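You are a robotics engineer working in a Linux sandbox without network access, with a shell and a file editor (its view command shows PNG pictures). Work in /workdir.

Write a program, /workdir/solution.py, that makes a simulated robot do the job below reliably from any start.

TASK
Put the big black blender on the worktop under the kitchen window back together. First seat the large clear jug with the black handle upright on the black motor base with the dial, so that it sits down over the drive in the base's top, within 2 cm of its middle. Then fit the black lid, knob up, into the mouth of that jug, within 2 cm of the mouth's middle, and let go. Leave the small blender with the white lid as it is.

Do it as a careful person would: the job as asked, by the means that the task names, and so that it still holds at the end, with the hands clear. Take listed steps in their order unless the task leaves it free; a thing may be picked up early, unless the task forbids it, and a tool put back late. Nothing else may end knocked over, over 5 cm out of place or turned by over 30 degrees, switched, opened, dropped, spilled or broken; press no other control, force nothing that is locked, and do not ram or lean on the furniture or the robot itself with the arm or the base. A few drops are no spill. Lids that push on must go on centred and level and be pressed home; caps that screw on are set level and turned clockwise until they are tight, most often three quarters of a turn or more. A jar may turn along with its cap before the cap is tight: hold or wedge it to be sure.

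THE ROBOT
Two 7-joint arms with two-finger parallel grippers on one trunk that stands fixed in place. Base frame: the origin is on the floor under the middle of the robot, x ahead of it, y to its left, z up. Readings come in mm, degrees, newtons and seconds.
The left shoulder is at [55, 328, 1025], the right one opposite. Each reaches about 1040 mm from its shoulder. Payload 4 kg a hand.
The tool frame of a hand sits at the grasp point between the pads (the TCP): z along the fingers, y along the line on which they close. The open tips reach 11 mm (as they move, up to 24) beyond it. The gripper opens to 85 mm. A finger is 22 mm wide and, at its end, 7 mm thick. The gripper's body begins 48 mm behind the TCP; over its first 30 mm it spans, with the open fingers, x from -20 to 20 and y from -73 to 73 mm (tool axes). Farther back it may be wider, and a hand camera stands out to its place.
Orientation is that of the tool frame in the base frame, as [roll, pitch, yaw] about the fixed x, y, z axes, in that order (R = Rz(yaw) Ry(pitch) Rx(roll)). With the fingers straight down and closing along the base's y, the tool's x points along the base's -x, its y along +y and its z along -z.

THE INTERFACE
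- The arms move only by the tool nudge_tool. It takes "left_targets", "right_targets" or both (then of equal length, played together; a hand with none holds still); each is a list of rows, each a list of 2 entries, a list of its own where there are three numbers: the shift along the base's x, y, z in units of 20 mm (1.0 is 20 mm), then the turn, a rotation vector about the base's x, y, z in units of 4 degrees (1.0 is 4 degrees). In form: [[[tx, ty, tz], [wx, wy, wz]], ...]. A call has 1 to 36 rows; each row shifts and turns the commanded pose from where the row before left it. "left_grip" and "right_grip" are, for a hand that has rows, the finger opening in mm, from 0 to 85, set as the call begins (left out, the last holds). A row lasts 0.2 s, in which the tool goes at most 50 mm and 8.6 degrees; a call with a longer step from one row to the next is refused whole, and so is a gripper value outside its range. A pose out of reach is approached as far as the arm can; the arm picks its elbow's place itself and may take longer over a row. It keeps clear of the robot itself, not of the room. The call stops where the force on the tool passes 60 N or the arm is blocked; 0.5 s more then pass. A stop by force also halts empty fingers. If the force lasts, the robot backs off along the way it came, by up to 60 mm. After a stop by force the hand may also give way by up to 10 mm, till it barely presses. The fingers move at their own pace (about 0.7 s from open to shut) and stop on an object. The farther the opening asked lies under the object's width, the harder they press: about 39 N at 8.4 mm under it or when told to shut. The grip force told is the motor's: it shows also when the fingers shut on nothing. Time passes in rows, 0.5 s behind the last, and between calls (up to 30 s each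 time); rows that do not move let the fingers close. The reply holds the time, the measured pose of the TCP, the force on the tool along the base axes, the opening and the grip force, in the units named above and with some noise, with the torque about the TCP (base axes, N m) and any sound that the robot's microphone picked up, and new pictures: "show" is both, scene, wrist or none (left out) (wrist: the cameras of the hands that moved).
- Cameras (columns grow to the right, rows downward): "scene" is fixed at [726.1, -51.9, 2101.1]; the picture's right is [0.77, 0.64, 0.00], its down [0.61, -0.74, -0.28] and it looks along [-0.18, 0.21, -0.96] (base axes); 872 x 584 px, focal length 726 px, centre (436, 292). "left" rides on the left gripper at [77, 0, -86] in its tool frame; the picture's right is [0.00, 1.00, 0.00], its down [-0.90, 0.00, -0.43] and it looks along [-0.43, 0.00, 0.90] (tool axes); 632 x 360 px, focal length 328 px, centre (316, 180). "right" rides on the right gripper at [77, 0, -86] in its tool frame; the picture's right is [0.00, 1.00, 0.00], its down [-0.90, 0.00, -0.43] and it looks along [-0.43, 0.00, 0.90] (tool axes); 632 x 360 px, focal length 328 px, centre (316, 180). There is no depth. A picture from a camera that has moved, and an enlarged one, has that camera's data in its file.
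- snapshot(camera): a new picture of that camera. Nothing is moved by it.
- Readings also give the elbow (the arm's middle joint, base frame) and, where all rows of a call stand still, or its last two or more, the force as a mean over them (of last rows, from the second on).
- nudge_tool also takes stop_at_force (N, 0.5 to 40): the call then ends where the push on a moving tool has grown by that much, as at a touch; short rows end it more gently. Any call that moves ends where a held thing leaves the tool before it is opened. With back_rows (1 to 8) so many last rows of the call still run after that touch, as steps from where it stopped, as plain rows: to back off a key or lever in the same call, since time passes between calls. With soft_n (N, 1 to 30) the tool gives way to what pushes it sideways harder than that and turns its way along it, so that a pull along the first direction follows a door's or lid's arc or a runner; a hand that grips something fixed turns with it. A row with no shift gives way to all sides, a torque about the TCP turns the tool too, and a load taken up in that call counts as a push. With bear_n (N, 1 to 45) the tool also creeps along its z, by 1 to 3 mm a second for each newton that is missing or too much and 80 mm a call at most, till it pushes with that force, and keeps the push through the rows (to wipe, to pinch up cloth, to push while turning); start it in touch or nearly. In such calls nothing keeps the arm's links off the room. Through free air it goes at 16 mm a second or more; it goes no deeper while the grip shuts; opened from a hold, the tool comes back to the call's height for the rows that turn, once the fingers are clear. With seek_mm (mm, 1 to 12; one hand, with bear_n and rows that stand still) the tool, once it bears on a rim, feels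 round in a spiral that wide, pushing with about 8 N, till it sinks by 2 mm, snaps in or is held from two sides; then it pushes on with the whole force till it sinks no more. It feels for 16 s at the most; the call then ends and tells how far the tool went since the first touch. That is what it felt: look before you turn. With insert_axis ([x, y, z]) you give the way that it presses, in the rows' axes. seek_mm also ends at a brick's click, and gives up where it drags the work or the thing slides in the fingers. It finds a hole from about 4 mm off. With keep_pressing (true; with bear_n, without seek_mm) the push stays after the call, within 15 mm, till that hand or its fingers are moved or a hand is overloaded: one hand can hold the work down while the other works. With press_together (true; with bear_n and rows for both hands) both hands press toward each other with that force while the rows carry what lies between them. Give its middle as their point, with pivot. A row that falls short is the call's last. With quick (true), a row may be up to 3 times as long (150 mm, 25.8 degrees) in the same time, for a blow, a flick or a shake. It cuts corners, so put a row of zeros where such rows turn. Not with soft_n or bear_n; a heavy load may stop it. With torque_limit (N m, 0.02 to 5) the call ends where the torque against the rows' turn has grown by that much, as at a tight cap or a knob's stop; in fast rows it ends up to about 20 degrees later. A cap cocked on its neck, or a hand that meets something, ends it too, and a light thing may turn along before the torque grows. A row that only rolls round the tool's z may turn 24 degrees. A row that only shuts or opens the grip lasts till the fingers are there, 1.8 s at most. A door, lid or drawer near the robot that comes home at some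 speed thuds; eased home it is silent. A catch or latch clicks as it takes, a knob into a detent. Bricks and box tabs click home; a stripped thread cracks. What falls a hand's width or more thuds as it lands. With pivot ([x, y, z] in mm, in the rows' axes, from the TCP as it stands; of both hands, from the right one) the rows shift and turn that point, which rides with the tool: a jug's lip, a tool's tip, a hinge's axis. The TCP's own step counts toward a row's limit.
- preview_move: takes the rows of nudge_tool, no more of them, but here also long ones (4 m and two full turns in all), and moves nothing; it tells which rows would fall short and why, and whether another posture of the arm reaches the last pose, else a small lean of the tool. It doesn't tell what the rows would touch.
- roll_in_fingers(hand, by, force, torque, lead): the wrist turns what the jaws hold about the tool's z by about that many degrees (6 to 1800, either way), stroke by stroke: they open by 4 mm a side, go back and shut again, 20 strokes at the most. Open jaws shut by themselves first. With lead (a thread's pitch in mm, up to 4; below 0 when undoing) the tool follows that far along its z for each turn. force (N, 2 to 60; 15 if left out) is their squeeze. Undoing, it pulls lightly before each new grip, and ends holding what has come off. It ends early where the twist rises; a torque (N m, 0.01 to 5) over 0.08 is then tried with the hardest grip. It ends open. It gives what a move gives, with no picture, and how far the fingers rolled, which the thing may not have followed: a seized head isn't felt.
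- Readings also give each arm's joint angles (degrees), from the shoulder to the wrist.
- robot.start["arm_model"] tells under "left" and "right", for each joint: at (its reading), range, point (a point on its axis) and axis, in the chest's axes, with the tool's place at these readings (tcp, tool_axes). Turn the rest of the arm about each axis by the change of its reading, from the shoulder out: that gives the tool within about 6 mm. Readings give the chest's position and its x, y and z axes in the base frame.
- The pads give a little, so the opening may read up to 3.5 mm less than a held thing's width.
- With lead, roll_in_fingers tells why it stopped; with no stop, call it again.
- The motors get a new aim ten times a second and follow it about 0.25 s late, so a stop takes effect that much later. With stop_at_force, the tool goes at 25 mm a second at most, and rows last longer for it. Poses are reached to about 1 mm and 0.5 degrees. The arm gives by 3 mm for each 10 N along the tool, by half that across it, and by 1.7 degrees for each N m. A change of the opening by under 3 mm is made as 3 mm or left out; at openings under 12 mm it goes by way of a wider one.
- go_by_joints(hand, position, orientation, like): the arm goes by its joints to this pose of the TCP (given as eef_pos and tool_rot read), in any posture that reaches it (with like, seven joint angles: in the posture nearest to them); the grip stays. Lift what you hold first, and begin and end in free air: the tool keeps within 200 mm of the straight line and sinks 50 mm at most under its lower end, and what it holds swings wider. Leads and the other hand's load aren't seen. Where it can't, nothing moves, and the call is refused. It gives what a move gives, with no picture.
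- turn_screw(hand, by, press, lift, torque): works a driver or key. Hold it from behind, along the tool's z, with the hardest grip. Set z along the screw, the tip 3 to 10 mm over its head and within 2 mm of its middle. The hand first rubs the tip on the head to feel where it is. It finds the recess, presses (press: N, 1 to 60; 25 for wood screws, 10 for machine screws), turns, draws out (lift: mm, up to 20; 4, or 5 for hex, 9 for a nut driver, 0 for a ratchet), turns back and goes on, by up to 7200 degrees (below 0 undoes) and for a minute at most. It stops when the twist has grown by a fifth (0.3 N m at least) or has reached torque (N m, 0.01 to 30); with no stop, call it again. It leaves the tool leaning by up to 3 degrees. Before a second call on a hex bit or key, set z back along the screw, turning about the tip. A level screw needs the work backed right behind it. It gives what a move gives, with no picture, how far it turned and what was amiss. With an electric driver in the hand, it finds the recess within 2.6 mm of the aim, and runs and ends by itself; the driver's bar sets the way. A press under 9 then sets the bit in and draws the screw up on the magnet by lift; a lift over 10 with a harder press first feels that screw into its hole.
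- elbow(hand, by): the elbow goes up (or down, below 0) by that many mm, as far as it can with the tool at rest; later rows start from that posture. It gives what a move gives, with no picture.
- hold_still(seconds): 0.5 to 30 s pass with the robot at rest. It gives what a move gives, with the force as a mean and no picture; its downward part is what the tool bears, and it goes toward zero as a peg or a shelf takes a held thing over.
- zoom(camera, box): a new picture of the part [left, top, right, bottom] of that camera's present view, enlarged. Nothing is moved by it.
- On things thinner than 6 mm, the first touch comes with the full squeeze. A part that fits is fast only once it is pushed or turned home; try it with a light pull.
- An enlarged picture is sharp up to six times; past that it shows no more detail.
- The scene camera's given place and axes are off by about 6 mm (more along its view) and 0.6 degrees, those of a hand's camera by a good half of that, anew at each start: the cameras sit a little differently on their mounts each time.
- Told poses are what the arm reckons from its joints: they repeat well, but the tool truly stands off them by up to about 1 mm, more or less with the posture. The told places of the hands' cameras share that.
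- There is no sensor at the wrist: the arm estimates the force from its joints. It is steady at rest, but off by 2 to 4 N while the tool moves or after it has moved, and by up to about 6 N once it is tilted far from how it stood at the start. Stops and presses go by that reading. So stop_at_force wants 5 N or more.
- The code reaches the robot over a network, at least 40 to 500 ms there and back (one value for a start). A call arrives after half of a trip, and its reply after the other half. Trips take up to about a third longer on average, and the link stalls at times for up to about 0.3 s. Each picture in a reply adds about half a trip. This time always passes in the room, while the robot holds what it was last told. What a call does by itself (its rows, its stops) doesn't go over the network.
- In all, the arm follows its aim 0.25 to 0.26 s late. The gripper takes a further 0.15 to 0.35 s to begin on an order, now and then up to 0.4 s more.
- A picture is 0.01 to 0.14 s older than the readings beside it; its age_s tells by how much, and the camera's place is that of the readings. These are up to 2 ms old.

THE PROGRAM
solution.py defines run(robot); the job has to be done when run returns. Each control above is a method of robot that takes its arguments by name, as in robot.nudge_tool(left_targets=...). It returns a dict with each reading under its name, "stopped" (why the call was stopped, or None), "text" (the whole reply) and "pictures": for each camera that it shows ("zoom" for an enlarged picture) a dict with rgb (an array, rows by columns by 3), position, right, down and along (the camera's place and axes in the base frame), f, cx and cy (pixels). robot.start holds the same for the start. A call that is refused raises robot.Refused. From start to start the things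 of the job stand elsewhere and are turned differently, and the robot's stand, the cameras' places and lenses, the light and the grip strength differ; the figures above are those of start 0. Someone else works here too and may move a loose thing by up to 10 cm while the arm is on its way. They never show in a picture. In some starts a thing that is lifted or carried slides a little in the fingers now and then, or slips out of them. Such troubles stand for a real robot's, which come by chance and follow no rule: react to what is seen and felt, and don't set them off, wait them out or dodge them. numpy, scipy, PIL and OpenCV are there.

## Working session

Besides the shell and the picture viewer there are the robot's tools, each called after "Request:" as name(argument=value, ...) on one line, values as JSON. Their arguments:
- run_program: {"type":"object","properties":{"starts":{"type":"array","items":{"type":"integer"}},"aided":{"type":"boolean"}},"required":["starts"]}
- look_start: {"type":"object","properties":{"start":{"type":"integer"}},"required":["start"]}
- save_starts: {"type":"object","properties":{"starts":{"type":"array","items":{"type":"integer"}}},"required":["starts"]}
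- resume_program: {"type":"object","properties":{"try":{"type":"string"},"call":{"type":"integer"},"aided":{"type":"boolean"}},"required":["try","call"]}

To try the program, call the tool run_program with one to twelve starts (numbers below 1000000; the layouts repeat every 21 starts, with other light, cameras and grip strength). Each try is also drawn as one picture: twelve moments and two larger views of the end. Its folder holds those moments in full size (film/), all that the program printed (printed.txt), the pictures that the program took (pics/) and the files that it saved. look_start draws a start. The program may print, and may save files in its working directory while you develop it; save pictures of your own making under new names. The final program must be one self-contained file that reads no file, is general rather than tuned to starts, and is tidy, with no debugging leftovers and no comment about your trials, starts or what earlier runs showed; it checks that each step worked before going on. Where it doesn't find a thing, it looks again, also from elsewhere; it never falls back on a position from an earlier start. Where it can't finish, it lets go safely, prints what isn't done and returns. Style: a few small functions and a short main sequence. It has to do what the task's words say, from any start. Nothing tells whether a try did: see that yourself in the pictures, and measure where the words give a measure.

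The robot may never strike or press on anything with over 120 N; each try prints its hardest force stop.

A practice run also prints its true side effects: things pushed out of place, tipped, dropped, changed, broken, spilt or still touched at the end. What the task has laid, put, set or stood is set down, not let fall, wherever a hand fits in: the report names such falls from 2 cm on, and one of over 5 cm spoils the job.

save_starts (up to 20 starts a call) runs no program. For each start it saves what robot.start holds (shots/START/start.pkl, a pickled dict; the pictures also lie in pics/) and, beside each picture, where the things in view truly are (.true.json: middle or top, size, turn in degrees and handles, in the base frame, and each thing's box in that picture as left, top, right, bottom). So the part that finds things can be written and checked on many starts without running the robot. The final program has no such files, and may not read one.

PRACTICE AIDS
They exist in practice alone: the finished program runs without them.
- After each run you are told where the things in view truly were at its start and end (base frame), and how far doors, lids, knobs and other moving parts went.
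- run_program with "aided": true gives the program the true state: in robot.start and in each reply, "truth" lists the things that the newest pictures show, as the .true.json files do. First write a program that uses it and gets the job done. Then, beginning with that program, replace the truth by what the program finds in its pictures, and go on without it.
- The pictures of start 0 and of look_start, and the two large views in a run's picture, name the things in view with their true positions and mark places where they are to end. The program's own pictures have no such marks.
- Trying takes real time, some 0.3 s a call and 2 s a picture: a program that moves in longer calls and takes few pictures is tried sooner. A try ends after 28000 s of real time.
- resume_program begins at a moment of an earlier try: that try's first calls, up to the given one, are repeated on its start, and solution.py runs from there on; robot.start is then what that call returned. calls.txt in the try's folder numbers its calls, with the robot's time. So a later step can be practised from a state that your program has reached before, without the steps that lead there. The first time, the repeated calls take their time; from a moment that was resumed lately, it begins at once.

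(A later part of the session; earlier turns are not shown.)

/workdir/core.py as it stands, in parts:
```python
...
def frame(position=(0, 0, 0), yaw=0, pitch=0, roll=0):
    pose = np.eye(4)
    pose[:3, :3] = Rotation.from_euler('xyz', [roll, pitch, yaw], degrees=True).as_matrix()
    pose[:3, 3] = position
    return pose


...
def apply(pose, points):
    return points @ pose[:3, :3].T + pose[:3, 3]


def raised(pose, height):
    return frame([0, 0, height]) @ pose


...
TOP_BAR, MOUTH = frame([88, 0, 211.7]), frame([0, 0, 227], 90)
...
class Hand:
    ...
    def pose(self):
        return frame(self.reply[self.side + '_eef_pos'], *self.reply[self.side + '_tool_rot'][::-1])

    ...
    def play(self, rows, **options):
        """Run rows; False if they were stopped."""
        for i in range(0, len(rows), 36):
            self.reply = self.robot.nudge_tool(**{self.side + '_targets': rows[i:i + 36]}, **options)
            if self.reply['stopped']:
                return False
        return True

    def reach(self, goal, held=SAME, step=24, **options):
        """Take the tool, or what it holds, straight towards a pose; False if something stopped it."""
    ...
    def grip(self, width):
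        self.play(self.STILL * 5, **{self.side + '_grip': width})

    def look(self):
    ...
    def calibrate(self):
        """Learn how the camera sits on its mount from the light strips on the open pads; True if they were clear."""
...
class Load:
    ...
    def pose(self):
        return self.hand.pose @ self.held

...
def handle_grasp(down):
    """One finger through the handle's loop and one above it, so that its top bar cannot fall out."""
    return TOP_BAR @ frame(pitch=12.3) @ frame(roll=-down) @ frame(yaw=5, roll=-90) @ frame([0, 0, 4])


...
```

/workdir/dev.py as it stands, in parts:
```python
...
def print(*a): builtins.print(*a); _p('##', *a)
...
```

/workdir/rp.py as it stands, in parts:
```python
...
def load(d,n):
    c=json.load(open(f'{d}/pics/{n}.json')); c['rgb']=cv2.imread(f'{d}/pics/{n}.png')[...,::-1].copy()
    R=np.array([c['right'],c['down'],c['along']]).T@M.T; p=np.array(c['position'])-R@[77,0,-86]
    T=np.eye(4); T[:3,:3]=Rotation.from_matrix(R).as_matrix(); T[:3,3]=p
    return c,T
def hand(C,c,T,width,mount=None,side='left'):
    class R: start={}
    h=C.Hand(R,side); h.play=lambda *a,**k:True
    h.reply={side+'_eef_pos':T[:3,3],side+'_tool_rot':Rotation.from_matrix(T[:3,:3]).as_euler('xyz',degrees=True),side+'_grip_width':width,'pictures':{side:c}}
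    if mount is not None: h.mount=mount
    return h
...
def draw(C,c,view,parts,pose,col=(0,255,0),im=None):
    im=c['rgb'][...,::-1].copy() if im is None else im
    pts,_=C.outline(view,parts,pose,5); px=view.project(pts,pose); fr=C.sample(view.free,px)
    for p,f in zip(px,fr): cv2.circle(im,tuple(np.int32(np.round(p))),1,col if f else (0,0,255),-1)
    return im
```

View /workdir/v_139.png

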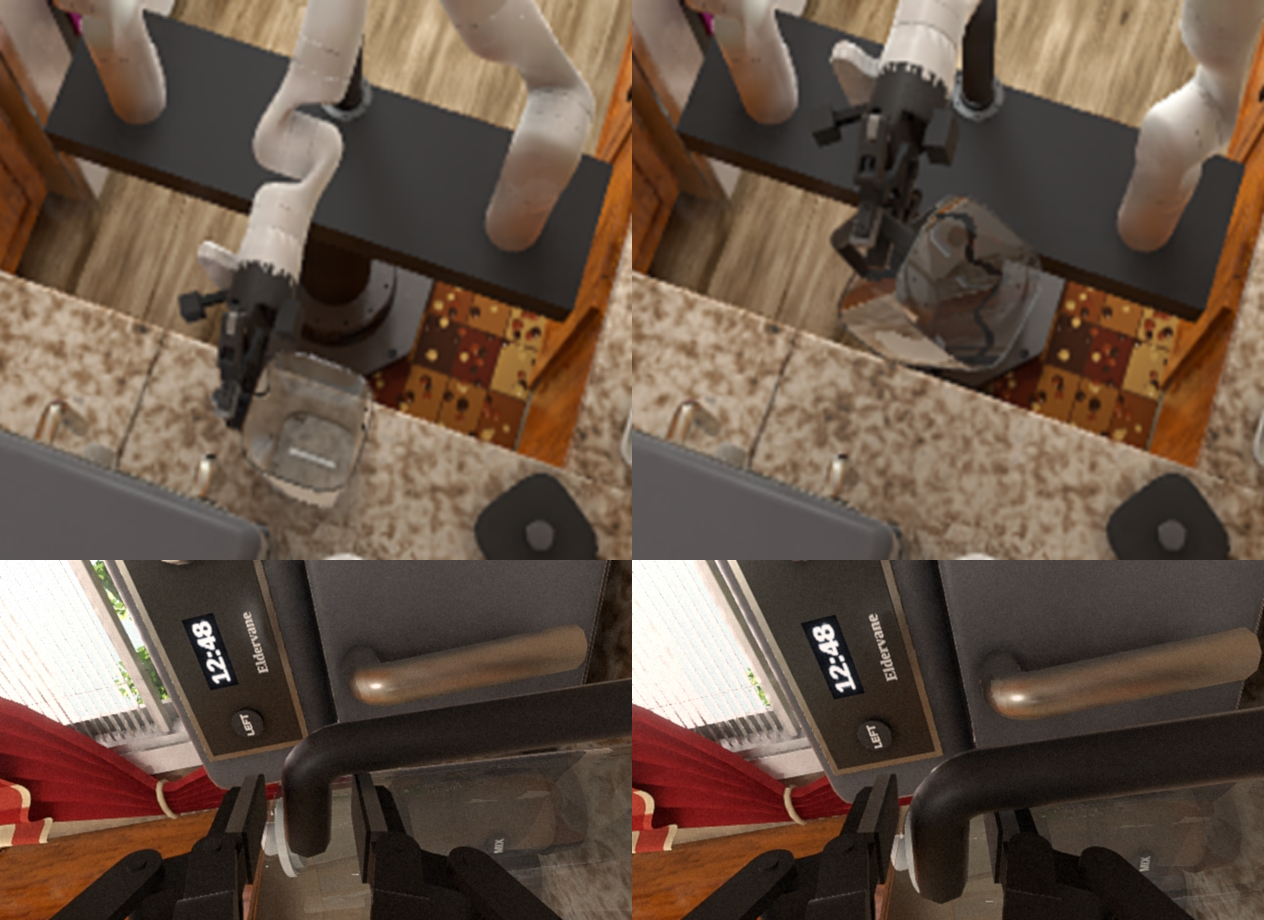

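Request:
resume_program(try="051_start139", call=32, aided=true)

```text
start 139: the program ran to its end; ended at 74 s after 1 calls; force stops 0; side effects: blender jug is still touched; picture: runs/052_start139/film.png
truly, at the start (base frame, mm): blender jug middle [546.0, 125.0, 1043.0], turned -90.0 degrees; jug blender base top [780.0, 425.0, 1080.0], turned -90.0 degrees; blender lid middle [545.0, 467.0, 946.0], turned -36.0 degrees; jug blender jug mouth top [546.0, 152.0, 1152.0], turned -90.0 degrees; dishwasher tablet middle [351.0, 572.0, 937.0], turned 1.0 degrees; jug blender paddle middle [546.0, 152.0, 943.0], turned to 0.0 degrees (shut 0.0, open 360.0); dishwasher tablet dish middle [368.0, 586.0, 935.0], turned 0.0 degrees; jug blender speed dial middle [678.0, 425.0, 985.0], turned to 0.0 degrees (shut 0.0, open 120.0); cup lid middle [710.0, 250.0, 1213.0], turned -90.0 degrees; personal blender middle [710.0, 250.0, 1004.0], turned -90.0 degrees; air fryer heat dial middle [657.0, -45.0, 1189.0], turned to 0.0 degrees (shut 0.0, open 210.0); strawberry middle [576.0, 644.0, 944.0], turned -88.0 degrees; strawberry middle [617.0, 643.0, 944.0], turned -93.0 degrees; jug blender middle [780.0, 425.0, 1006.0], turned -90.0 degrees; paper towel roll middle [720.0, -600.0, 1073.0], turned -90.0 degrees; strawberry dish middle [600.0, 660.0, 936.0], turned -90.0 degrees
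truly, at the end (base frame, mm): blender jug middle [557.0, 84.0, 1228.0], turned -107.0 degrees; jug blender base top [780.0, 425.0, 1080.0], turned -90.0 degrees; blender lid middle [545.0, 467.0, 946.0], turned -36.0 degrees; jug blender jug mouth top [557.0, 160.0, 1311.0], turned -107.0 degrees; jug blender paddle middle [570.0, 59.0, 1128.0], turned to 0.3 degrees (shut 0.0, open 360.0); air fryer heat dial middle [657.0, -45.0, 1189.0], turned to 0.0 degrees (shut 0.0, open 210.0); cup lid middle [710.0, 250.0, 1213.0], turned -90.0 degrees; air fryer right start button middle [664.0, -170.0, 1189.0], slid to -0.0 (shut 0.0, open 2.0); blender cup middle [710.0, 250.0, 1138.0], turned -90.0 degrees; personal blender paddle middle [710.0, 250.0, 1093.0], turned to 0.0 degrees (shut 0.0, open 360.0); air fryer middle [820.0, -45.0, 1089.0], turned -90.0 degrees; air fryer left basket middle [751.0, 51.0, 1002.0], slid to 0.0 (shut 0.0, open 200.0); personal blender middle [710.0, 250.0, 1004.0], turned -90.0 degrees; air fryer right basket middle [751.0, -141.0, 1002.0], slid to 0.0 (shut 0.0, open 200.0)
truly, parts that move: jug blender paddle turns from 0 (shut) to 360 (open) degrees: 0 at the start, 0 to 0.3 on the way, 0.3 at the end; jug blender speed dial turns from 0 (shut) to 120 (open) degrees: 0 at the start, 0 to 0 on the way, 0 at the end; air fryer heat dial turns from 0 (shut) to 210 (open) degrees: 0 at the start, 0 to 0 on the way, 0 at the end; air fryer right basket slides from 0 (shut) to 200 (open) mm: 0 at the start, 0 to 0 on the way, 0 at the end; air fryer left basket slides from 0 (shut) to 200 (open) mm: 0 at the start, 0 to 0 on the way, 0 at the end; kitchen top drawer slides from 0 (shut) to 390 (open) mm: 0 at the start, 0 to 0 on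 the way, 0 at the end; personal blender paddle turns from 0 (shut) to 360 (open) degrees: 0 at the start, 0 to 0 on the way, 0 at the end; air fryer right start button slides from 0 (shut) to 2 (open) mm: -0 at the start, -0 to -0 on the way, -0 at the end
clock: 72.8
left_eef_pos: [549.4, 65.3, 1335.3]
left_tool_rot: [-89.1, 12.5, -84.8]
left_force: [0.4, -2.0, -6.8]
left_wrist_torque: [0.22, 0.06, -0.52]
left_grip_width: 30.0
left_gripper_force: 31.2
left_joint angles: [-72.6, -14.2, -115.3, 102.7, 95.7, 47.4, -13.8]
left_elbow: [14.0, 230.1, 1431.0]
right_eef_pos: [280.2, -479.9, 1280.1]
right_tool_rot: [-179.8, -64.7, -0.3]
right_force: [-2.7, 1.1, 0.3]
right_wrist_torque: [-0.07, 0.03, -0.05]
right_grip_width: 85.1
right_gripper_force: 0.1
right_joint angles: [5.5, -51.7, 29.5, 113.0, -2.3, 53.3, 27.6]
right_elbow: [-266.0, -366.9, 1288.0]
left joints allow a turn about the tool's z of: [190.0, -160.0]
chest position: [0.0, 0.1, 1024.8]
chest axes: [[1.0, 0.0, -0.0001], [0.0, 1.0, 0.0], [0.0001, 0.0, 1.0]]
clock: 74.0
left_eef_pos: [549.8, 65.1, 1335.2]
left_tool_rot: [-88.9, 12.4, -84.8]
left_force: [0.8, -1.9, -7.4]
left_mean force: [0.96, -1.94, -7.41]
left_wrist_torque: [0.16, -0.04, -0.59]
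left_grip_width: 31.9
left_gripper_force: 27.0
left_joint angles: [-72.7, -14.4, -115.2, 102.8, 95.9, 47.4, -14.3]
left_elbow: [12.9, 229.0, 1431.0]
right_eef_pos: [280.2, -479.9, 1280.2]
right_tool_rot: [-179.9, -64.7, -0.3]
right_force: [-2.7, 1.0, 0.4]
right_mean force: [-2.64, 1.13, 0.37]
right_wrist_to
```

```bash
cd /workdir && cat > ex21.py <<'EOF'


np.set_printoptions(precision=1, suppress=True, linewidth=200)
def _jug(r):
    K = {t['name']: t for t in r.get('truth') or []}
    if 'blender jug' not in K or 'jug blender jug mouth' not in K: return ''
    j = K['blender jug']; m = K['jug blender jug mouth']['top']
    src = np.array([[0, 0, 227], [108, 0, 141], [27.5, 0, 117.5]]); dst = np.array([m, j['handles'][0], j['centre']])
    return 'mouth %s tilt %s yaw %s' % (m, j['tilt'], j['yaw'])
def show(h, tag, pic=False):
    if pic: h.play(Hand.STILL, show='both')
    r = h.reply
    print(tag, 't%.1f' % r['clock'], np.int32(h.pose[:3, 3]), 'w', h.width, 'G', r['left_gripper_force'], 'F', r['left_force'], 'T', r['left_wrist_torque'], r['stopped'] or '', _jug(r) if pic else '')
def run(robot):
    left, right = Hand(robot, 'left'), Hand(robot, 'right')
    show(left, 'shut')
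    left.reach(raised(left.pose, 20), step=7); show(left, 'lift')
    left.play(Hand.STILL); show(left, 'still')
    left.reach(raised(left.pose, 180)); show(left, 'up')
    for _ in range(5): left.play(Hand.STILL * 3); show(left, 'still')
    show(left, 'pic', True)
    left.grip(0); show(left, 'again', True)
EOF
cat core.py ex21.py > solution.py
```

```text
(no output)
```

Request:
resume_program(try="051_start139", call=29, aided=true)

```text
start 139: the program ran to its end; ended at 83 s after 11 calls; force stops 0; side effects: blender jug is still touched; picture: runs/053_start139/film.png
truly, at the start (base frame, mm): blender jug middle [546.0, 125.0, 1043.0], turned -90.0 degrees; jug blender base top [780.0, 425.0, 1080.0], turned -90.0 degrees; blender lid middle [545.0, 467.0, 946.0], turned -36.0 degrees; jug blender jug mouth top [546.0, 152.0, 1152.0], turned -90.0 degrees; dishwasher tablet middle [351.0, 572.0, 937.0], turned 1.0 degrees; jug blender paddle middle [546.0, 152.0, 943.0], turned to 0.0 degrees (shut 0.0, open 360.0); dishwasher tablet dish middle [368.0, 586.0, 935.0], turned 0.0 degrees; jug blender speed dial middle [678.0, 425.0, 985.0], turned to 0.0 degrees (shut 0.0, open 120.0); cup lid middle [710.0, 250.0, 1213.0], turned -90.0 degrees; personal blender middle [710.0, 250.0, 1004.0], turned -90.0 degrees; air fryer heat dial middle [657.0, -45.0, 1189.0], turned to 0.0 degrees (shut 0.0, open 210.0); strawberry middle [576.0, 644.0, 944.0], turned -88.0 degrees; strawberry middle [617.0, 643.0, 944.0], turned -93.0 degrees; jug blender middle [780.0, 425.0, 1006.0], turned -90.0 degrees; paper towel roll middle [720.0, -600.0, 1073.0], turned -90.0 degrees; strawberry dish middle [600.0, 660.0, 936.0], turned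 -90.0 degrees
truly, at the end (base frame, mm): blender jug middle [556.0, 86.0, 1228.0], turned -106.0 degrees; jug blender base top [780.0, 425.0, 1080.0], turned -90.0 degrees; blender lid middle [545.0, 467.0, 946.0], turned -36.0 degrees; jug blender jug mouth top [554.0, 161.0, 1313.0], turned -106.0 degrees; jug blender paddle middle [570.0, 63.0, 1128.0], turned to 0.3 degrees (shut 0.0, open 360.0); air fryer heat dial middle [657.0, -45.0, 1189.0], turned to 0.0 degrees (shut 0.0, open 210.0); cup lid middle [710.0, 250.0, 1213.0], turned -90.0 degrees; air fryer right start button middle [664.0, -170.0, 1189.0], slid to -0.0 (shut 0.0, open 2.0); blender cup middle [710.0, 250.0, 1138.0], turned -90.0 degrees; personal blender paddle middle [710.0, 250.0, 1093.0], turned to 0.0 degrees (shut 0.0, open 360.0); air fryer middle [820.0, -45.0, 1089.0], turned -90.0 degrees; air fryer left basket middle [751.0, 51.0, 1002.0], slid to 0.0 (shut 0.0, open 200.0); personal blender middle [710.0, 250.0, 1004.0], turned -90.0 degrees; air fryer right basket middle [751.0, -141.0, 1002.0], slid to 0.0 (shut 0.0, open 200.0)
truly, parts that move: jug blender paddle turns from 0 (shut) to 360 (open) degrees: 0 at the start, 0 to 0.3 on the way, 0.3 at the end; jug blender speed dial turns from 0 (shut) to 120 (open) degrees: 0 at the start, 0 to 0 on the way, 0 at the end; air fryer heat dial turns from 0 (shut) to 210 (open) degrees: 0 at the start, 0 to 0 on the way, 0 at the end; air fryer right basket slides from 0 (shut) to 200 (open) mm: 0 at the start, 0 to 0 on the way, 0 at the end; air fryer left basket slides from 0 (shut) to 200 (open) mm: 0 at the start, 0 to 0 on the way, 0 at the end; kitchen top drawer slides from 0 (shut) to 390 (open) mm: 0 at the start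, 0 to 0 on the way, 0 at the end; personal blender paddle turns from 0 (shut) to 360 (open) degrees: 0 at the start, 0 to 0 on the way, 0 at the end; air fryer right start button slides from 0 (shut) to 2 (open) mm: -0 at the start, -0 to -0 on the way, -0 at the end
shut t68.5 [ 549   65 1135] w 19.6 G 38.7 F [1.0, -1.8, -1.7] T [0.6, -0.12, -0.55]  
lift t69.7 [ 549   64 1155] w 19.2 G 38.6 F [-0.5, -2.2, -6.9] T [-0.33, -0.23, -0.55]  
still t70.5 [ 549   65 1155] w 19.2 G 38.3 F [-0.2, -2.1, -6.7] T [-0.32, -0.17, -0.53]  
up t72.8 [ 549   65 1335] w 30.0 G 31.2 F [0.4, -2.0, -6.8] T [0.22, 0.06, -0.52]  
still t74.0 [ 549   65 1335] w 31.9 G 27.2 F [0.8, -1.9, -7.4] T [0.16, -0.04, -0.59]  
still t75.2 [ 549   65 1335] w 31.9 G 26.9 F [0.9, -1.9, -7.5] T [0.16, -0.05, -0.59]  
still t76.5 [ 549   65 1335] w 31.9 G 26.5 F [0.9, -1.9, -7.3] T [0.16, -0.03, -0.59]  
still t77.7 [ 549   65 1335] w 32.5 G 26.7 F [0.8, -1.9, -7.4] T [0.16, -0.04, -0.6]  
still t78.9 [ 549   65 1335] w 32.5 G 25.4 F [0.9, -1.9, -7.3] T [0.15, -0.03, -0.6]  
pic t79.8 [ 549   65 1335] w 32.5 G 25.9 F [0.8, -1.8, -7.5] T [0.15, -0.06, -0.61]  mouth [556.0, 161.0, 1312.0] tilt 29 yaw -107.0
again t82.4 [ 549   65 1335] w 32.5 G 24.7 F [0.8, -1.9, -7.4] T [0.14, -0.04, -0.6]  mouth [554.0, 161.0, 1313.0] tilt 28 yaw -106.0
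```

```bash
cd /workdir && ls runs/052_start139 runs/053_start139/pics; python3 -c "
import cv2,numpy as np
a=cv2.imread('runs/052_start139/now_left.png');b=cv2.imread('runs/052_start139/now_scene.png');print(b.shape)
cv2.imwrite('v_139.png',np.vstack([cv2.resize(a,(1264,720),interpolation=cv2.INTER_CUBIC),np.hstack([cv2.resize(b[60:340,280:596],(632,560),interpolation=cv2.INTER_CUBIC),np.zeros((560,632,3),np.uint8)])]))
"; grep -h " l carry_jug\| l lift\| l place_jug" runs/0[34]*/out.txt | sed 's/.* w/w/' | cut -c1-4 | sort | uniq -c
```

```text
runs/052_start139:
calls.txt
film
film.png
now_left.png
now_scene.png
pics
printed.txt
solution.py

runs/053_start139/pics:
049_left.json
049_left.png
049_scene.json
049_scene.png
051_left.json
051_left.png
051_scene.json
051_scene.png
(584, 872, 3)
      2 w0 S
     33 w19 
    266 w20 
      6 w22 
      2 w23 
      3 w24 
     26 w36 
```

View /workdir/v_139.png

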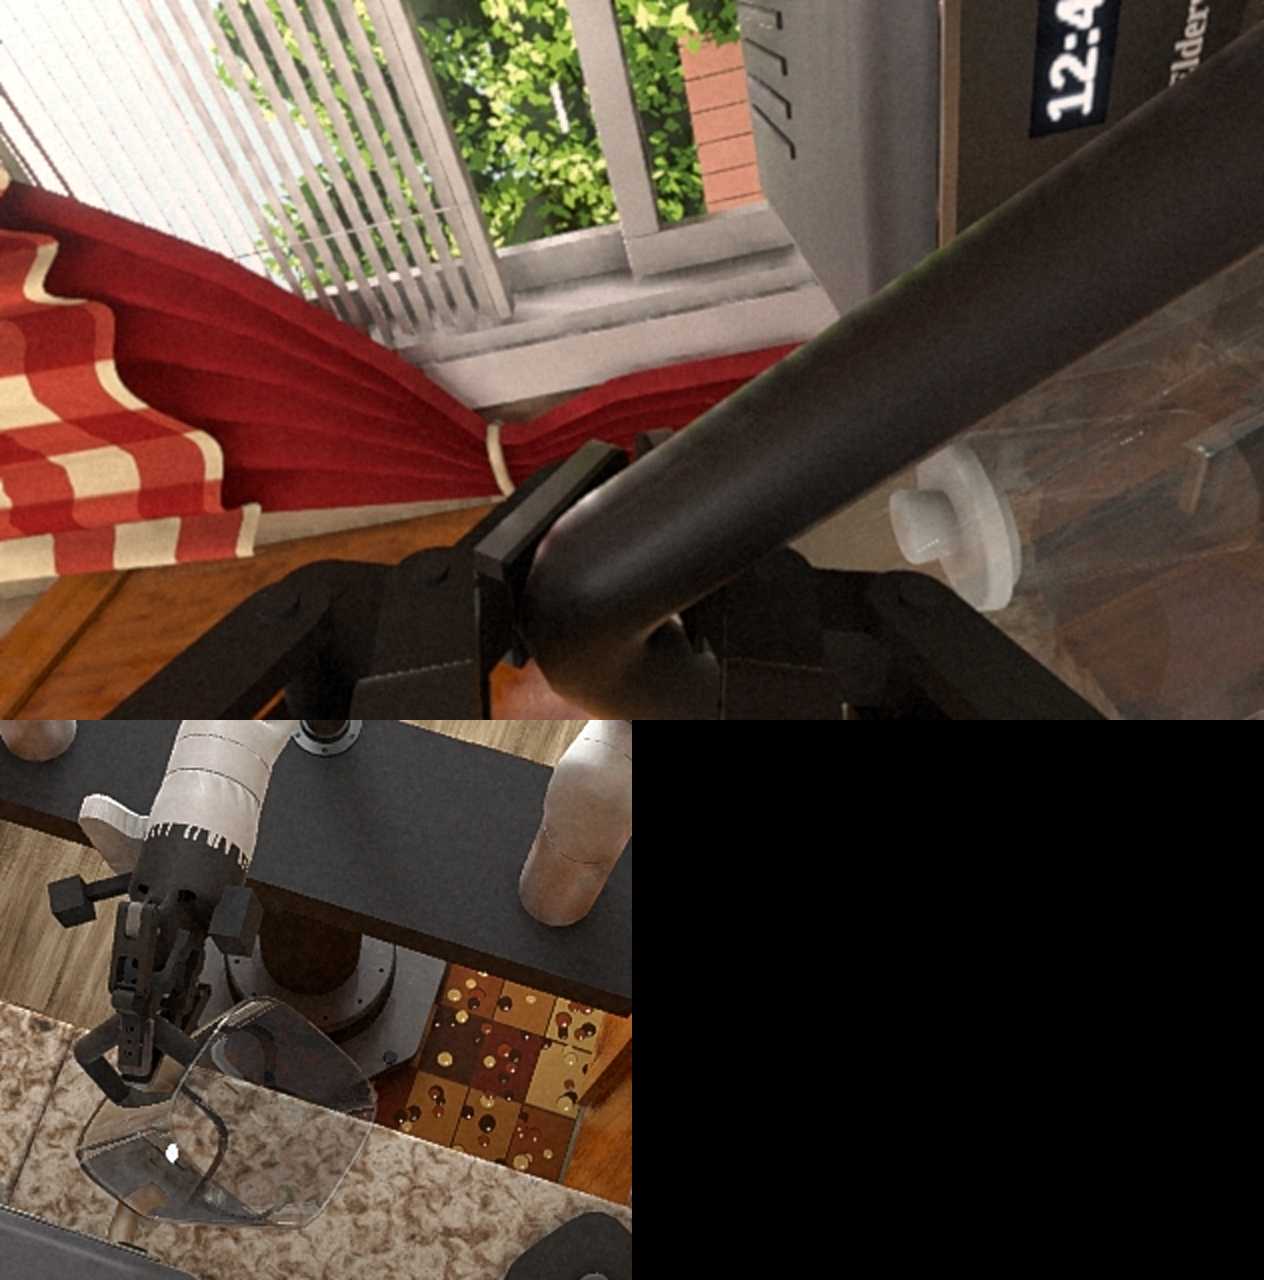

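```bash
cd /workdir && grep -n "TOP_BAR @ frame(pitch\|def handle_grasp" -A2 core_v1.py core_v2a.py core_v2e.py core_v3a.py | cut -c1-190; grep -H " l carry_jug\| l lift\| l place_jug\| l seat_jug" runs/0[2-4]*/out.txt | grep " w2[1-9]\| w3[0-4]" | awk -F: '{print $1}' | uniq -c; for d in $(grep -l " l \(carry_jug\|lift\|place_jug\|seat_jug\).* w2[2-9]" runs/0[2-4]*/out.txt); do echo $d; grep " l \(carry_jug\|lift\|place_jug\|seat_jug\)\|watch_jug" $d | sed 's/\] \[.*\] E \[[^]]*\]/]/' | head -12; done | cut -c1-140 | head -70
```

```text
core_v1.py:378:def handle_grasp(down):
core_v1.py-379-    """One finger through the handle's loop and one above it, so that its top bar cannot fall out."""
core_v1.py-380-    return frame([88, 0, 211.7], pitch=12.3) @ frame(roll=-down) @ frame(yaw=5, roll=-90) @ frame([0, 0, 4])
--
core_v2a.py:378:def handle_grasp(down):
core_v2a.py-379-    """One finger through the handle's loop and one above it, so that its top bar cannot fall out."""
core_v2a.py-380-    return frame([88, 0, 211.7], pitch=12.3) @ frame(roll=-down) @ frame(yaw=5, roll=-90) @ frame([0, 0, 4])
--
core_v2e.py:452:def handle_grasp(down):
core_v2e.py-453-    """One finger through the handle's loop and one above it, so that its top bar cannot fall out."""
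core_v2e.py:454:    return TOP_BAR @ frame(pitch=12.3) @ frame(roll=-down) @ frame(yaw=5, roll=-90) @ frame([0, 0, 4])
core_v2e.py-455-
core_v2e.py-456-
--
core_v3a.py:452:def handle_grasp(down):
core_v3a.py-453-    """One finger through the handle's loop and one above it, so that its top bar cannot fall out."""
core_v3a.py:454:    return TOP_BAR @ frame(pitch=12.3) @ frame(roll=-down) @ frame(yaw=5, roll=-90) @ frame([0, 0, 4])
core_v3a.py-455-
core_v3a.py-456-
      4 runs/020_start1/out.txt
      5 runs/020_start9/out.txt
      5 runs/022_start5/out.txt
      1 runs/023_start15/out.txt
      4 runs/023_start18/out.txt
      3 runs/024_start6/out.txt
      4 runs/025_start26/out.txt
      5 runs/031_start14/out.txt
      1 runs/033_start0/out.txt
      3 runs/035_start109/out.txt
      6 runs/045_start11/out.txt
      2 runs/045_start30/out.txt
      9 runs/045_start9/out.txt
runs/020_start9/out.txt
see 12 watch_jug jug sup 0.70 true [ 761  404 1145] y-103 t8 err [ 7.7 22.4 -1. ] y12.2 t7.8
m 120 l seat_jug [ 735  329 1325] [ 19  10  17 101 159  22 -53] F [ 2 -3 -4] w22 
see 13 watch_jug jug sup 0.89 true [ 734  411 1116] y-102 t1 err [ 2.3 -1.9  2.6] y1.2 t1.8
m 124 l seat_jug [ 750  359 1305] [ 28  15  25  98 131  26 -30] F [ 0 -2 -6] w22 
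see 14 watch_jug jug sup 0.90 true [ 728  440 1096] y-91 t1 err [ 2.9 -1.   1.2] y-1.6 t0.5
m 127 l seat_jug [ 750  394 1304] [ 24  15  25  98 134  26 -33] F [ 2 -2 -5] w22 
see 15 watch_jug jug sup 0.93 true [ 727  475 1096] y-88 t0 err [1.3 0.8 2.9] y0.6 t1.7
m 130 l seat_jug [ 751  395 1303] [ 21  14  23  98 139  22 -37] F [ 1 -3 -5] w22 
see 16 watch_jug jug sup 0.93 true [ 728  474 1093] y-91 t1 err [ 2.  -0.9  2.9] y1.2 t0.4
m 134 l seat_jug [ 751  394 1288] [ 20  15  22 100 141  24 -39] F [-1 -3 -1] w22 STOP stopped in row 9 (left hand): the force on the tool ch
see 17 watch_jug jug sup 0.81 true [ 732  477 1081] y-90 t0 err [ 0.6 -1.1  2. ] y-0.2 t1.2
see 18 watch_jug jug sup 0.81 true [ 731  479 1080] y-90 t0 err [ 0.7 -0.8  2.8] y0.2 t1.1
runs/022_start5/out.txt
m 106 l lift [ 593 -140 1157] F [ 0  3 -6] w22 
m 110 l place_jug [ 594 -140 1336] F [-1  4 -8] w20 
m 114 l place_jug [ 597  296 1441] F [-1  4 -7] w20 
m 119 l place_jug [ 874  294 1441] F [ 0  3 -6] w20 
m 121 l place_jug [ 874  295 1330] F [ 0  4 -6] w21 
see 16 watch_jug jug sup 0.98 true [ 867  357 1111] y-100 t7 err [ 0.1 -2.2  1.5] y-0.7 t6.5
m 142 l seat_jug [ 874  307 1307] F [ 0  3 -7] w26 
see 17 watch_jug jug sup 0.95 true [ 854  390 1097] y-89 t1 err [ 3.9 -1.1  0.8] y-0.8 t0.5
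m 147 l seat_jug [ 847  341 1306] F [ 0  2 -6] w26 
see 18 watch_jug jug sup 0.94 true [ 830  424 1096] y-89 t0 err [-0.6 -0.9  1.7] y0.3 t0.7
see 19 watch_jug jug sup 0.97 true [ 830  425 1094] y-92 t1 err [ 0.1 -1.1  1.8] y1.0 t0.2
m 154 l seat_jug [ 847  342 1290] F [ 0  4 -5] w26 STOP stopped in row 8 (left hand): the force on the tool changed by as much as was asked;
runs/023_start15/out.txt
m 67 l lift [ 557 -121 1158] F [ 2  2 -8] w19 
m 70 l place_jug [ 557 -121 1338] F [ 0  1 -8] w24 
m 75 l place_jug [ 595  302 1444] F [ 0  1 -8] w18 
m 79 l place_jug [ 869  302 1442] F [ 0  2 -7] w18 
m 82 l place_jug [ 870  302 1328] F [ 1  1 -6] w18 
see 12 watch_jug jug sup 0.87 true [ 868  370 1111] y-92 t7 err [ 1.5 -1.1  1.9] y-3.9 t7.2
m 101 l seat_jug [ 881  304 1307] F [ 1  2 -7] w18 
see 13 watch_jug jug sup 0.89 true [ 854  389 1099] y-86 t1 err [ 0.5 -2.5  1.2] y-7.2 t0.7
m 106 l seat_jug [ 859  340 1305] F [ 0  2 -8] w18 
see 14 watch_jug jug sup 0.95 true [ 827  428 1097] y-82 t2 err [ 1.  -0.2  2. ] y-1.4 t1.7
see 15 watch_jug jug sup 0.96 true [ 828  424 1095] y-89 t0 err [1.4 1.4 1.8] y0.6 t0.5
m 113 l seat_jug [ 853  338 1289] F [ 1  2 -4] w18 STOP stopped in row 8 (left hand): the force on the tool changed by as much as was asked;
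runs/023_start18/out.txt
m 69 l lift [ 474 -124 1158] F [ 3  0 -7] w19 
m 72 l place_jug [ 474 -125 1338] F [ 1  1 -4] w20 
m 77 l place_jug [ 497  298 1442] F [ 2  0 -7] w19 
m 80 l place_jug [ 773  298 1441] F [ 1  2 -7] w19 
m 82 l place_jug [ 773  297 1330] F [ 2  0 -5] w24 
see 12 watch_jug jug sup 0.99 true [ 775  356 1112] y-101 t7 err [-0.9 -1.4  1.4] y-0.2 t6.9
m 102 l seat_jug [ 776  311 1308] F [ 1 -1 -6] w24 
see 13 watch_jug jug sup 0.92 true [ 757  388 1096] y-90 t1 err [ 1.1 -0.7 -0. ] y-2.3 t1.5
m 107 l seat_jug [ 750  344 1307] F [ 2  1 -7] w24 
see 14 watch_jug jug sup 0.95 true [ 728  424 1097] y-88 t0 err [ 2.  -0.2  1. ] y0.8 t1.4
see 15 watch_jug jug sup 0.93 true [ 731  425 1094] y-91 t1 err [-1.6  0.3  1.5] y2.5 t0.5
m 113 l seat_jug [ 750  344 1290] F [ 2  0 -4] w24 STOP stopped in row 7 (left hand): the force on the tool changed by as much as was asked;
runs/024_start6/out.txt
m 66 l lift [ 571 -150 1158] F [ 0  3 -5] w19 
m 69 l place_jug [ 571 -150 1338] F [ 0  3 -5] w19 
m 73 l place_jug [ 597  298 1443] F [ 1  2 -6] w19 
m 76 l place_jug [ 874  299 1441] F [ 0  4 -5] w19 
m 78 l place_jug [ 872  296 1331] F [ 0  3 -3] w19 
see 12 watch_jug jug sup 0.96 true [ 869  372 1114] y-92 t3 err [ 1.9 -0.   1.3] y-2.6 t3.2
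m 96 l seat_jug [ 867  305 1309] F [ 0  4 -4] w24 
see 13 watch_jug jug sup 0.94 true [ 856  378 1094] y-95 t3 err [3.2 0.4 1.6] y-1.0 t3.2
m 98 l seat_jug [ 848  342 1306] F [ 0  3 -3] w24 
see 14 watch_jug jug sup 0.94 true [ 830  423 1096] y-90 t0 err [-0.8  0.8  1.5] y1.0 t0.4
see 15 watch_jug jug sup 0.94 true [ 831  424 1094] y-91 t1 err [0.3 1.3 1.5] y1.1 t0.5
m 104 l seat_jug [ 850  343 1290] F [ 0  2 -2] w24 STOP stopped in row 7 (left hand): the force on the tool changed by as much as was asked;
runs/025_start26/out.txt
m 76 l lift [ 552 -167 1155] F [ 0  4 -7] w19 
m 80 l place_jug [ 552 -166 1336] F [ 1  3 -6] w20 
m 85 l place_jug [ 596  299 1443] F [ 0  2 -6] w22 
m 86 l place_jug [ 596  299 1442] F [-1  4 -6] w23 
```

```bash
cd /workdir && cat > exlib.py <<'EOF'


np.set_printoptions(precision=1, suppress=True, linewidth=200)
def true_jug(r):
    K = {t['name']: t for t in r.get('truth') or []}
    if 'blender jug' not in K or 'jug blender jug mouth' not in K: return None
    j = K['blender jug']; m = K['jug blender jug mouth']['top']
    if j['tilt'] <= 0: return frame([m[0], m[1], m[2] - 227], j['yaw'])
    src = [[0, 0, 227], [108, 0, 141], [27.5, 0, 117.5]]; dst = [m, j['handles'][0], j['centre']]
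    if 'jug blender paddle' in K: src.append([0, 0, 18]); dst.append(K['jug blender paddle']['centre'])
    src, dst = np.array(src, float), np.array(dst, float)
    R, _ = Rotation.align_vectors(dst - dst.mean(0), src - src.mean(0)); T = np.eye(4); T[:3, :3] = R.as_matrix(); T[:3, 3] = dst.mean(0) - R.apply(src.mean(0)); return T
def six(T): return np.r_[T[:3, 3], Rotation.from_matrix(T[:3, :3]).as_euler('xyz', degrees=True)]
import pickle; SHOTS = []
def show(h, tag, pic=False):
    stopped = h.reply['stopped']; more = ''
    if pic:
        h.play(Hand.STILL, show='both'); J = true_jug(h.reply)
        SHOTS.append(dict(tag=tag, view=h.reply['pictures'][h.side], tool=h.pose, width=h.width, jug=J)); pickle.dump(SHOTS, open('shots.pkl', 'wb'))
        if J is not None: more = 'jug %s bar in tool %s' % (six(J), (inv(h.pose) @ J @ TOP_BAR)[:3, 3])
    r = h.reply
    print(tag, 't%.0f' % r['clock'], np.int32(h.pose[:3, 3]), 'w', h.width, 'G%.0f' % r[h.side + '_gripper_force'], 'Fz', r[h.side + '_force'][2], 'Tx', r[h.side + '_wrist_torque'][0], 'STOP' if stopped else '', more)
EOF
cat > ex22.py <<'EOF'
def run(robot):
    left, right = Hand(robot, 'left'), Hand(robot, 'right')
    show(left, 'sag', True); T0 = left.pose
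    for a in (15, 30, 40, 50, 30, 0):
        g = frame(roll=a) @ T0; g[:3, 3] = T0[:3, 3]
        left.reach(g, step=8); show(left, f'roll{a}', True)
EOF
cat core.py exlib.py ex22.py > solution.py
```

```text
(no output)
```

Request:
resume_program(try="051_start139", call=32, aided=true)

```text
start 139: the program ran to its end; ended at 95 s after 13 calls; force stops 0; side effects: blender jug is still touched; picture: runs/054_start139/film.png
truly, at the start (base frame, mm): blender jug middle [546.0, 125.0, 1043.0], turned -90.0 degrees; jug blender base top [780.0, 425.0, 1080.0], turned -90.0 degrees; blender lid middle [545.0, 467.0, 946.0], turned -36.0 degrees; jug blender jug mouth top [546.0, 152.0, 1152.0], turned -90.0 degrees; dishwasher tablet middle [351.0, 572.0, 937.0], turned 1.0 degrees; jug blender paddle middle [546.0, 152.0, 943.0], turned to 0.0 degrees (shut 0.0, open 360.0); dishwasher tablet dish middle [368.0, 586.0, 935.0], turned 0.0 degrees; jug blender speed dial middle [678.0, 425.0, 985.0], turned to 0.0 degrees (shut 0.0, open 120.0); cup lid middle [710.0, 250.0, 1213.0], turned -90.0 degrees; personal blender middle [710.0, 250.0, 1004.0], turned -90.0 degrees; air fryer heat dial middle [657.0, -45.0, 1189.0], turned to 0.0 degrees (shut 0.0, open 210.0); strawberry middle [576.0, 644.0, 944.0], turned -88.0 degrees; strawberry middle [617.0, 643.0, 944.0], turned -93.0 degrees; jug blender middle [780.0, 425.0, 1006.0], turned -90.0 degrees; paper towel roll middle [720.0, -600.0, 1073.0], turned -90.0 degrees; strawberry dish middle [600.0, 660.0, 936.0], turned -90.0 degrees
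truly, at the end (base frame, mm): blender jug middle [548.0, 83.0, 1226.0], turned -102.0 degrees; jug blender base top [780.0, 425.0, 1080.0], turned -90.0 degrees; blender lid middle [545.0, 467.0, 946.0], turned -36.0 degrees; jug blender jug mouth top [549.0, 161.0, 1308.0], turned -102.0 degrees; jug blender paddle middle [556.0, 57.0, 1127.0], turned to 4.7 degrees (shut 0.0, open 360.0); air fryer heat dial middle [657.0, -45.0, 1189.0], turned to 0.0 degrees (shut 0.0, open 210.0); cup lid middle [710.0, 250.0, 1213.0], turned -90.0 degrees; air fryer right start button middle [664.0, -170.0, 1189.0], slid to -0.0 (shut 0.0, open 2.0); blender cup middle [710.0, 250.0, 1138.0], turned -90.0 degrees; personal blender paddle middle [710.0, 250.0, 1093.0], turned to 0.0 degrees (shut 0.0, open 360.0); air fryer middle [820.0, -45.0, 1089.0], turned -90.0 degrees; air fryer left basket middle [751.0, 51.0, 1002.0], slid to 0.0 (shut 0.0, open 200.0); personal blender middle [710.0, 250.0, 1004.0], turned -90.0 degrees; air fryer right basket middle [751.0, -141.0, 1002.0], slid to 0.0 (shut 0.0, open 200.0)
truly, parts that move: jug blender paddle turns from 0 (shut) to 360 (open) degrees: 0 at the start, 0 to 4.7 on the way, 4.7 at the end; jug blender speed dial turns from 0 (shut) to 120 (open) degrees: 0 at the start, 0 to 0 on the way, 0 at the end; air fryer heat dial turns from 0 (shut) to 210 (open) degrees: 0 at the start, 0 to 0 on the way, 0 at the end; air fryer left start button slides from 0 (shut) to 2 (open) mm: -0 at the start, -0 to -0 on the way, -0 at the end; air fryer right start button slides from 0 (shut) to 2 (open) mm: -0 at the start, -0 to -0 on the way, -0 at the end; personal blender paddle turns from 0 (shut) to 360 (open) degrees: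 0 at the start, 0 to 0 on the way, 0 at the end; air fryer left basket slides from 0 (shut) to 200 (open) mm: 0 at the start, 0 to 0 on the way, 0 at the end; personal blender mix button slides from 0 (shut) to 2 (open) mm: -0 at the start, -0 to -0 on the way, -0 at the end
sag t74 [ 549   64 1334] w 31.2 G27 Fz -7.9 Tx 0.16  jug [ 552.6   47.3 1110.6    6.9  -29.5 -101.5] bar in tool [-15.4   1.1 -15.2]
roll15 t77 [ 549   64 1335] w 31.2 G27 Fz -7.5 Tx -0.17  jug [ 552.3  104.3 1113.2    3.9  -15.3 -100.3] bar in tool [-15.6   1.6 -15.4]
roll30 t80 [ 549   65 1334] w 31.2 G27 Fz -5.5 Tx -0.36  jug [ 553.5  162.9 1132.3    1.4    0.2 -100.2] bar in tool [-15.9   1.4 -15.2]
roll40 t83 [ 549   64 1335] w 31.2 G27 Fz -5.5 Tx -0.5  jug [ 554.4  195.3 1151.7   -0.1    9.8 -100. ] bar in tool [-15.5   1.3 -15. ]
roll50 t86 [ 549   64 1334] w 31.2 G27 Fz -6.5 Tx -0.56  jug [ 555.7  226.1 1178.4   -2.    20.  -101.3] bar in tool [-15.9   1.5 -15.7]
roll30 t90 [ 549   64 1335] w 31.2 G26 Fz -7.1 Tx -0.34  jug [ 556.7  163.1 1133.     2.2    0.4 -100.8] bar in tool [-16.1   1.5 -16.2]
roll0 t94 [ 550   64 1335] w 30.8 G26 Fz -6.5 Tx -0.03  jug [ 556.7   48.  1111.3    7.9  -29.  -102.2] bar in tool [-15.2   1.  -15.3]
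```

```bash
cd /workdir && cat > t46.py <<'EOF'
import core as C, rp, pickle, numpy as np, cv2, time
from numpy.linalg import inv
h=rp.hand(C,*rp.load('runs/051_start139','002_left'),85); print(h.calibrate()); mount=h.mount
S=pickle.load(open('runs/054_start139/shots.pkl','rb'))
held0=inv(C.handle_grasp(0)); ims=[]
for s in S[:6]:
    v=rp.hand(C,s['view'],s['tool'],s['width'],mount).look()
    rel=inv(s['tool'])@s['jug']@inv(held0); print(s['tag'],'slide in tool frame',rp.six(rel))
    im=rp.draw(C,s['view'],v,C.JUG,s['jug']); im=rp.draw(C,s['view'],v,C.JUG,s['tool']@held0,(255,255,0),im); ims.append(im)
cv2.imwrite('v_139.png',np.vstack([np.hstack(ims[i:i+2]) for i in (0,2,4)]))
EOF
python3 -W ignore t46.py
```

```text
True
sag slide in tool frame [-14.9   0.8 -11.3   0.5   9.  -30.6]
roll15 slide in tool frame [-15.1   1.3 -11.5   0.7   9.  -30.6]
roll30 slide in tool frame [-15.4   1.  -11.3   0.7   9.1 -30.5]
roll40 slide in tool frame [-15.    1.  -11.1   1.    9.  -30.5]
roll50 slide in tool frame [-15.4   1.1 -11.8   1.4   9.3 -30.5]
roll30 slide in tool frame [-15.6   1.1 -12.3   1.8   9.4 -30.5]
```

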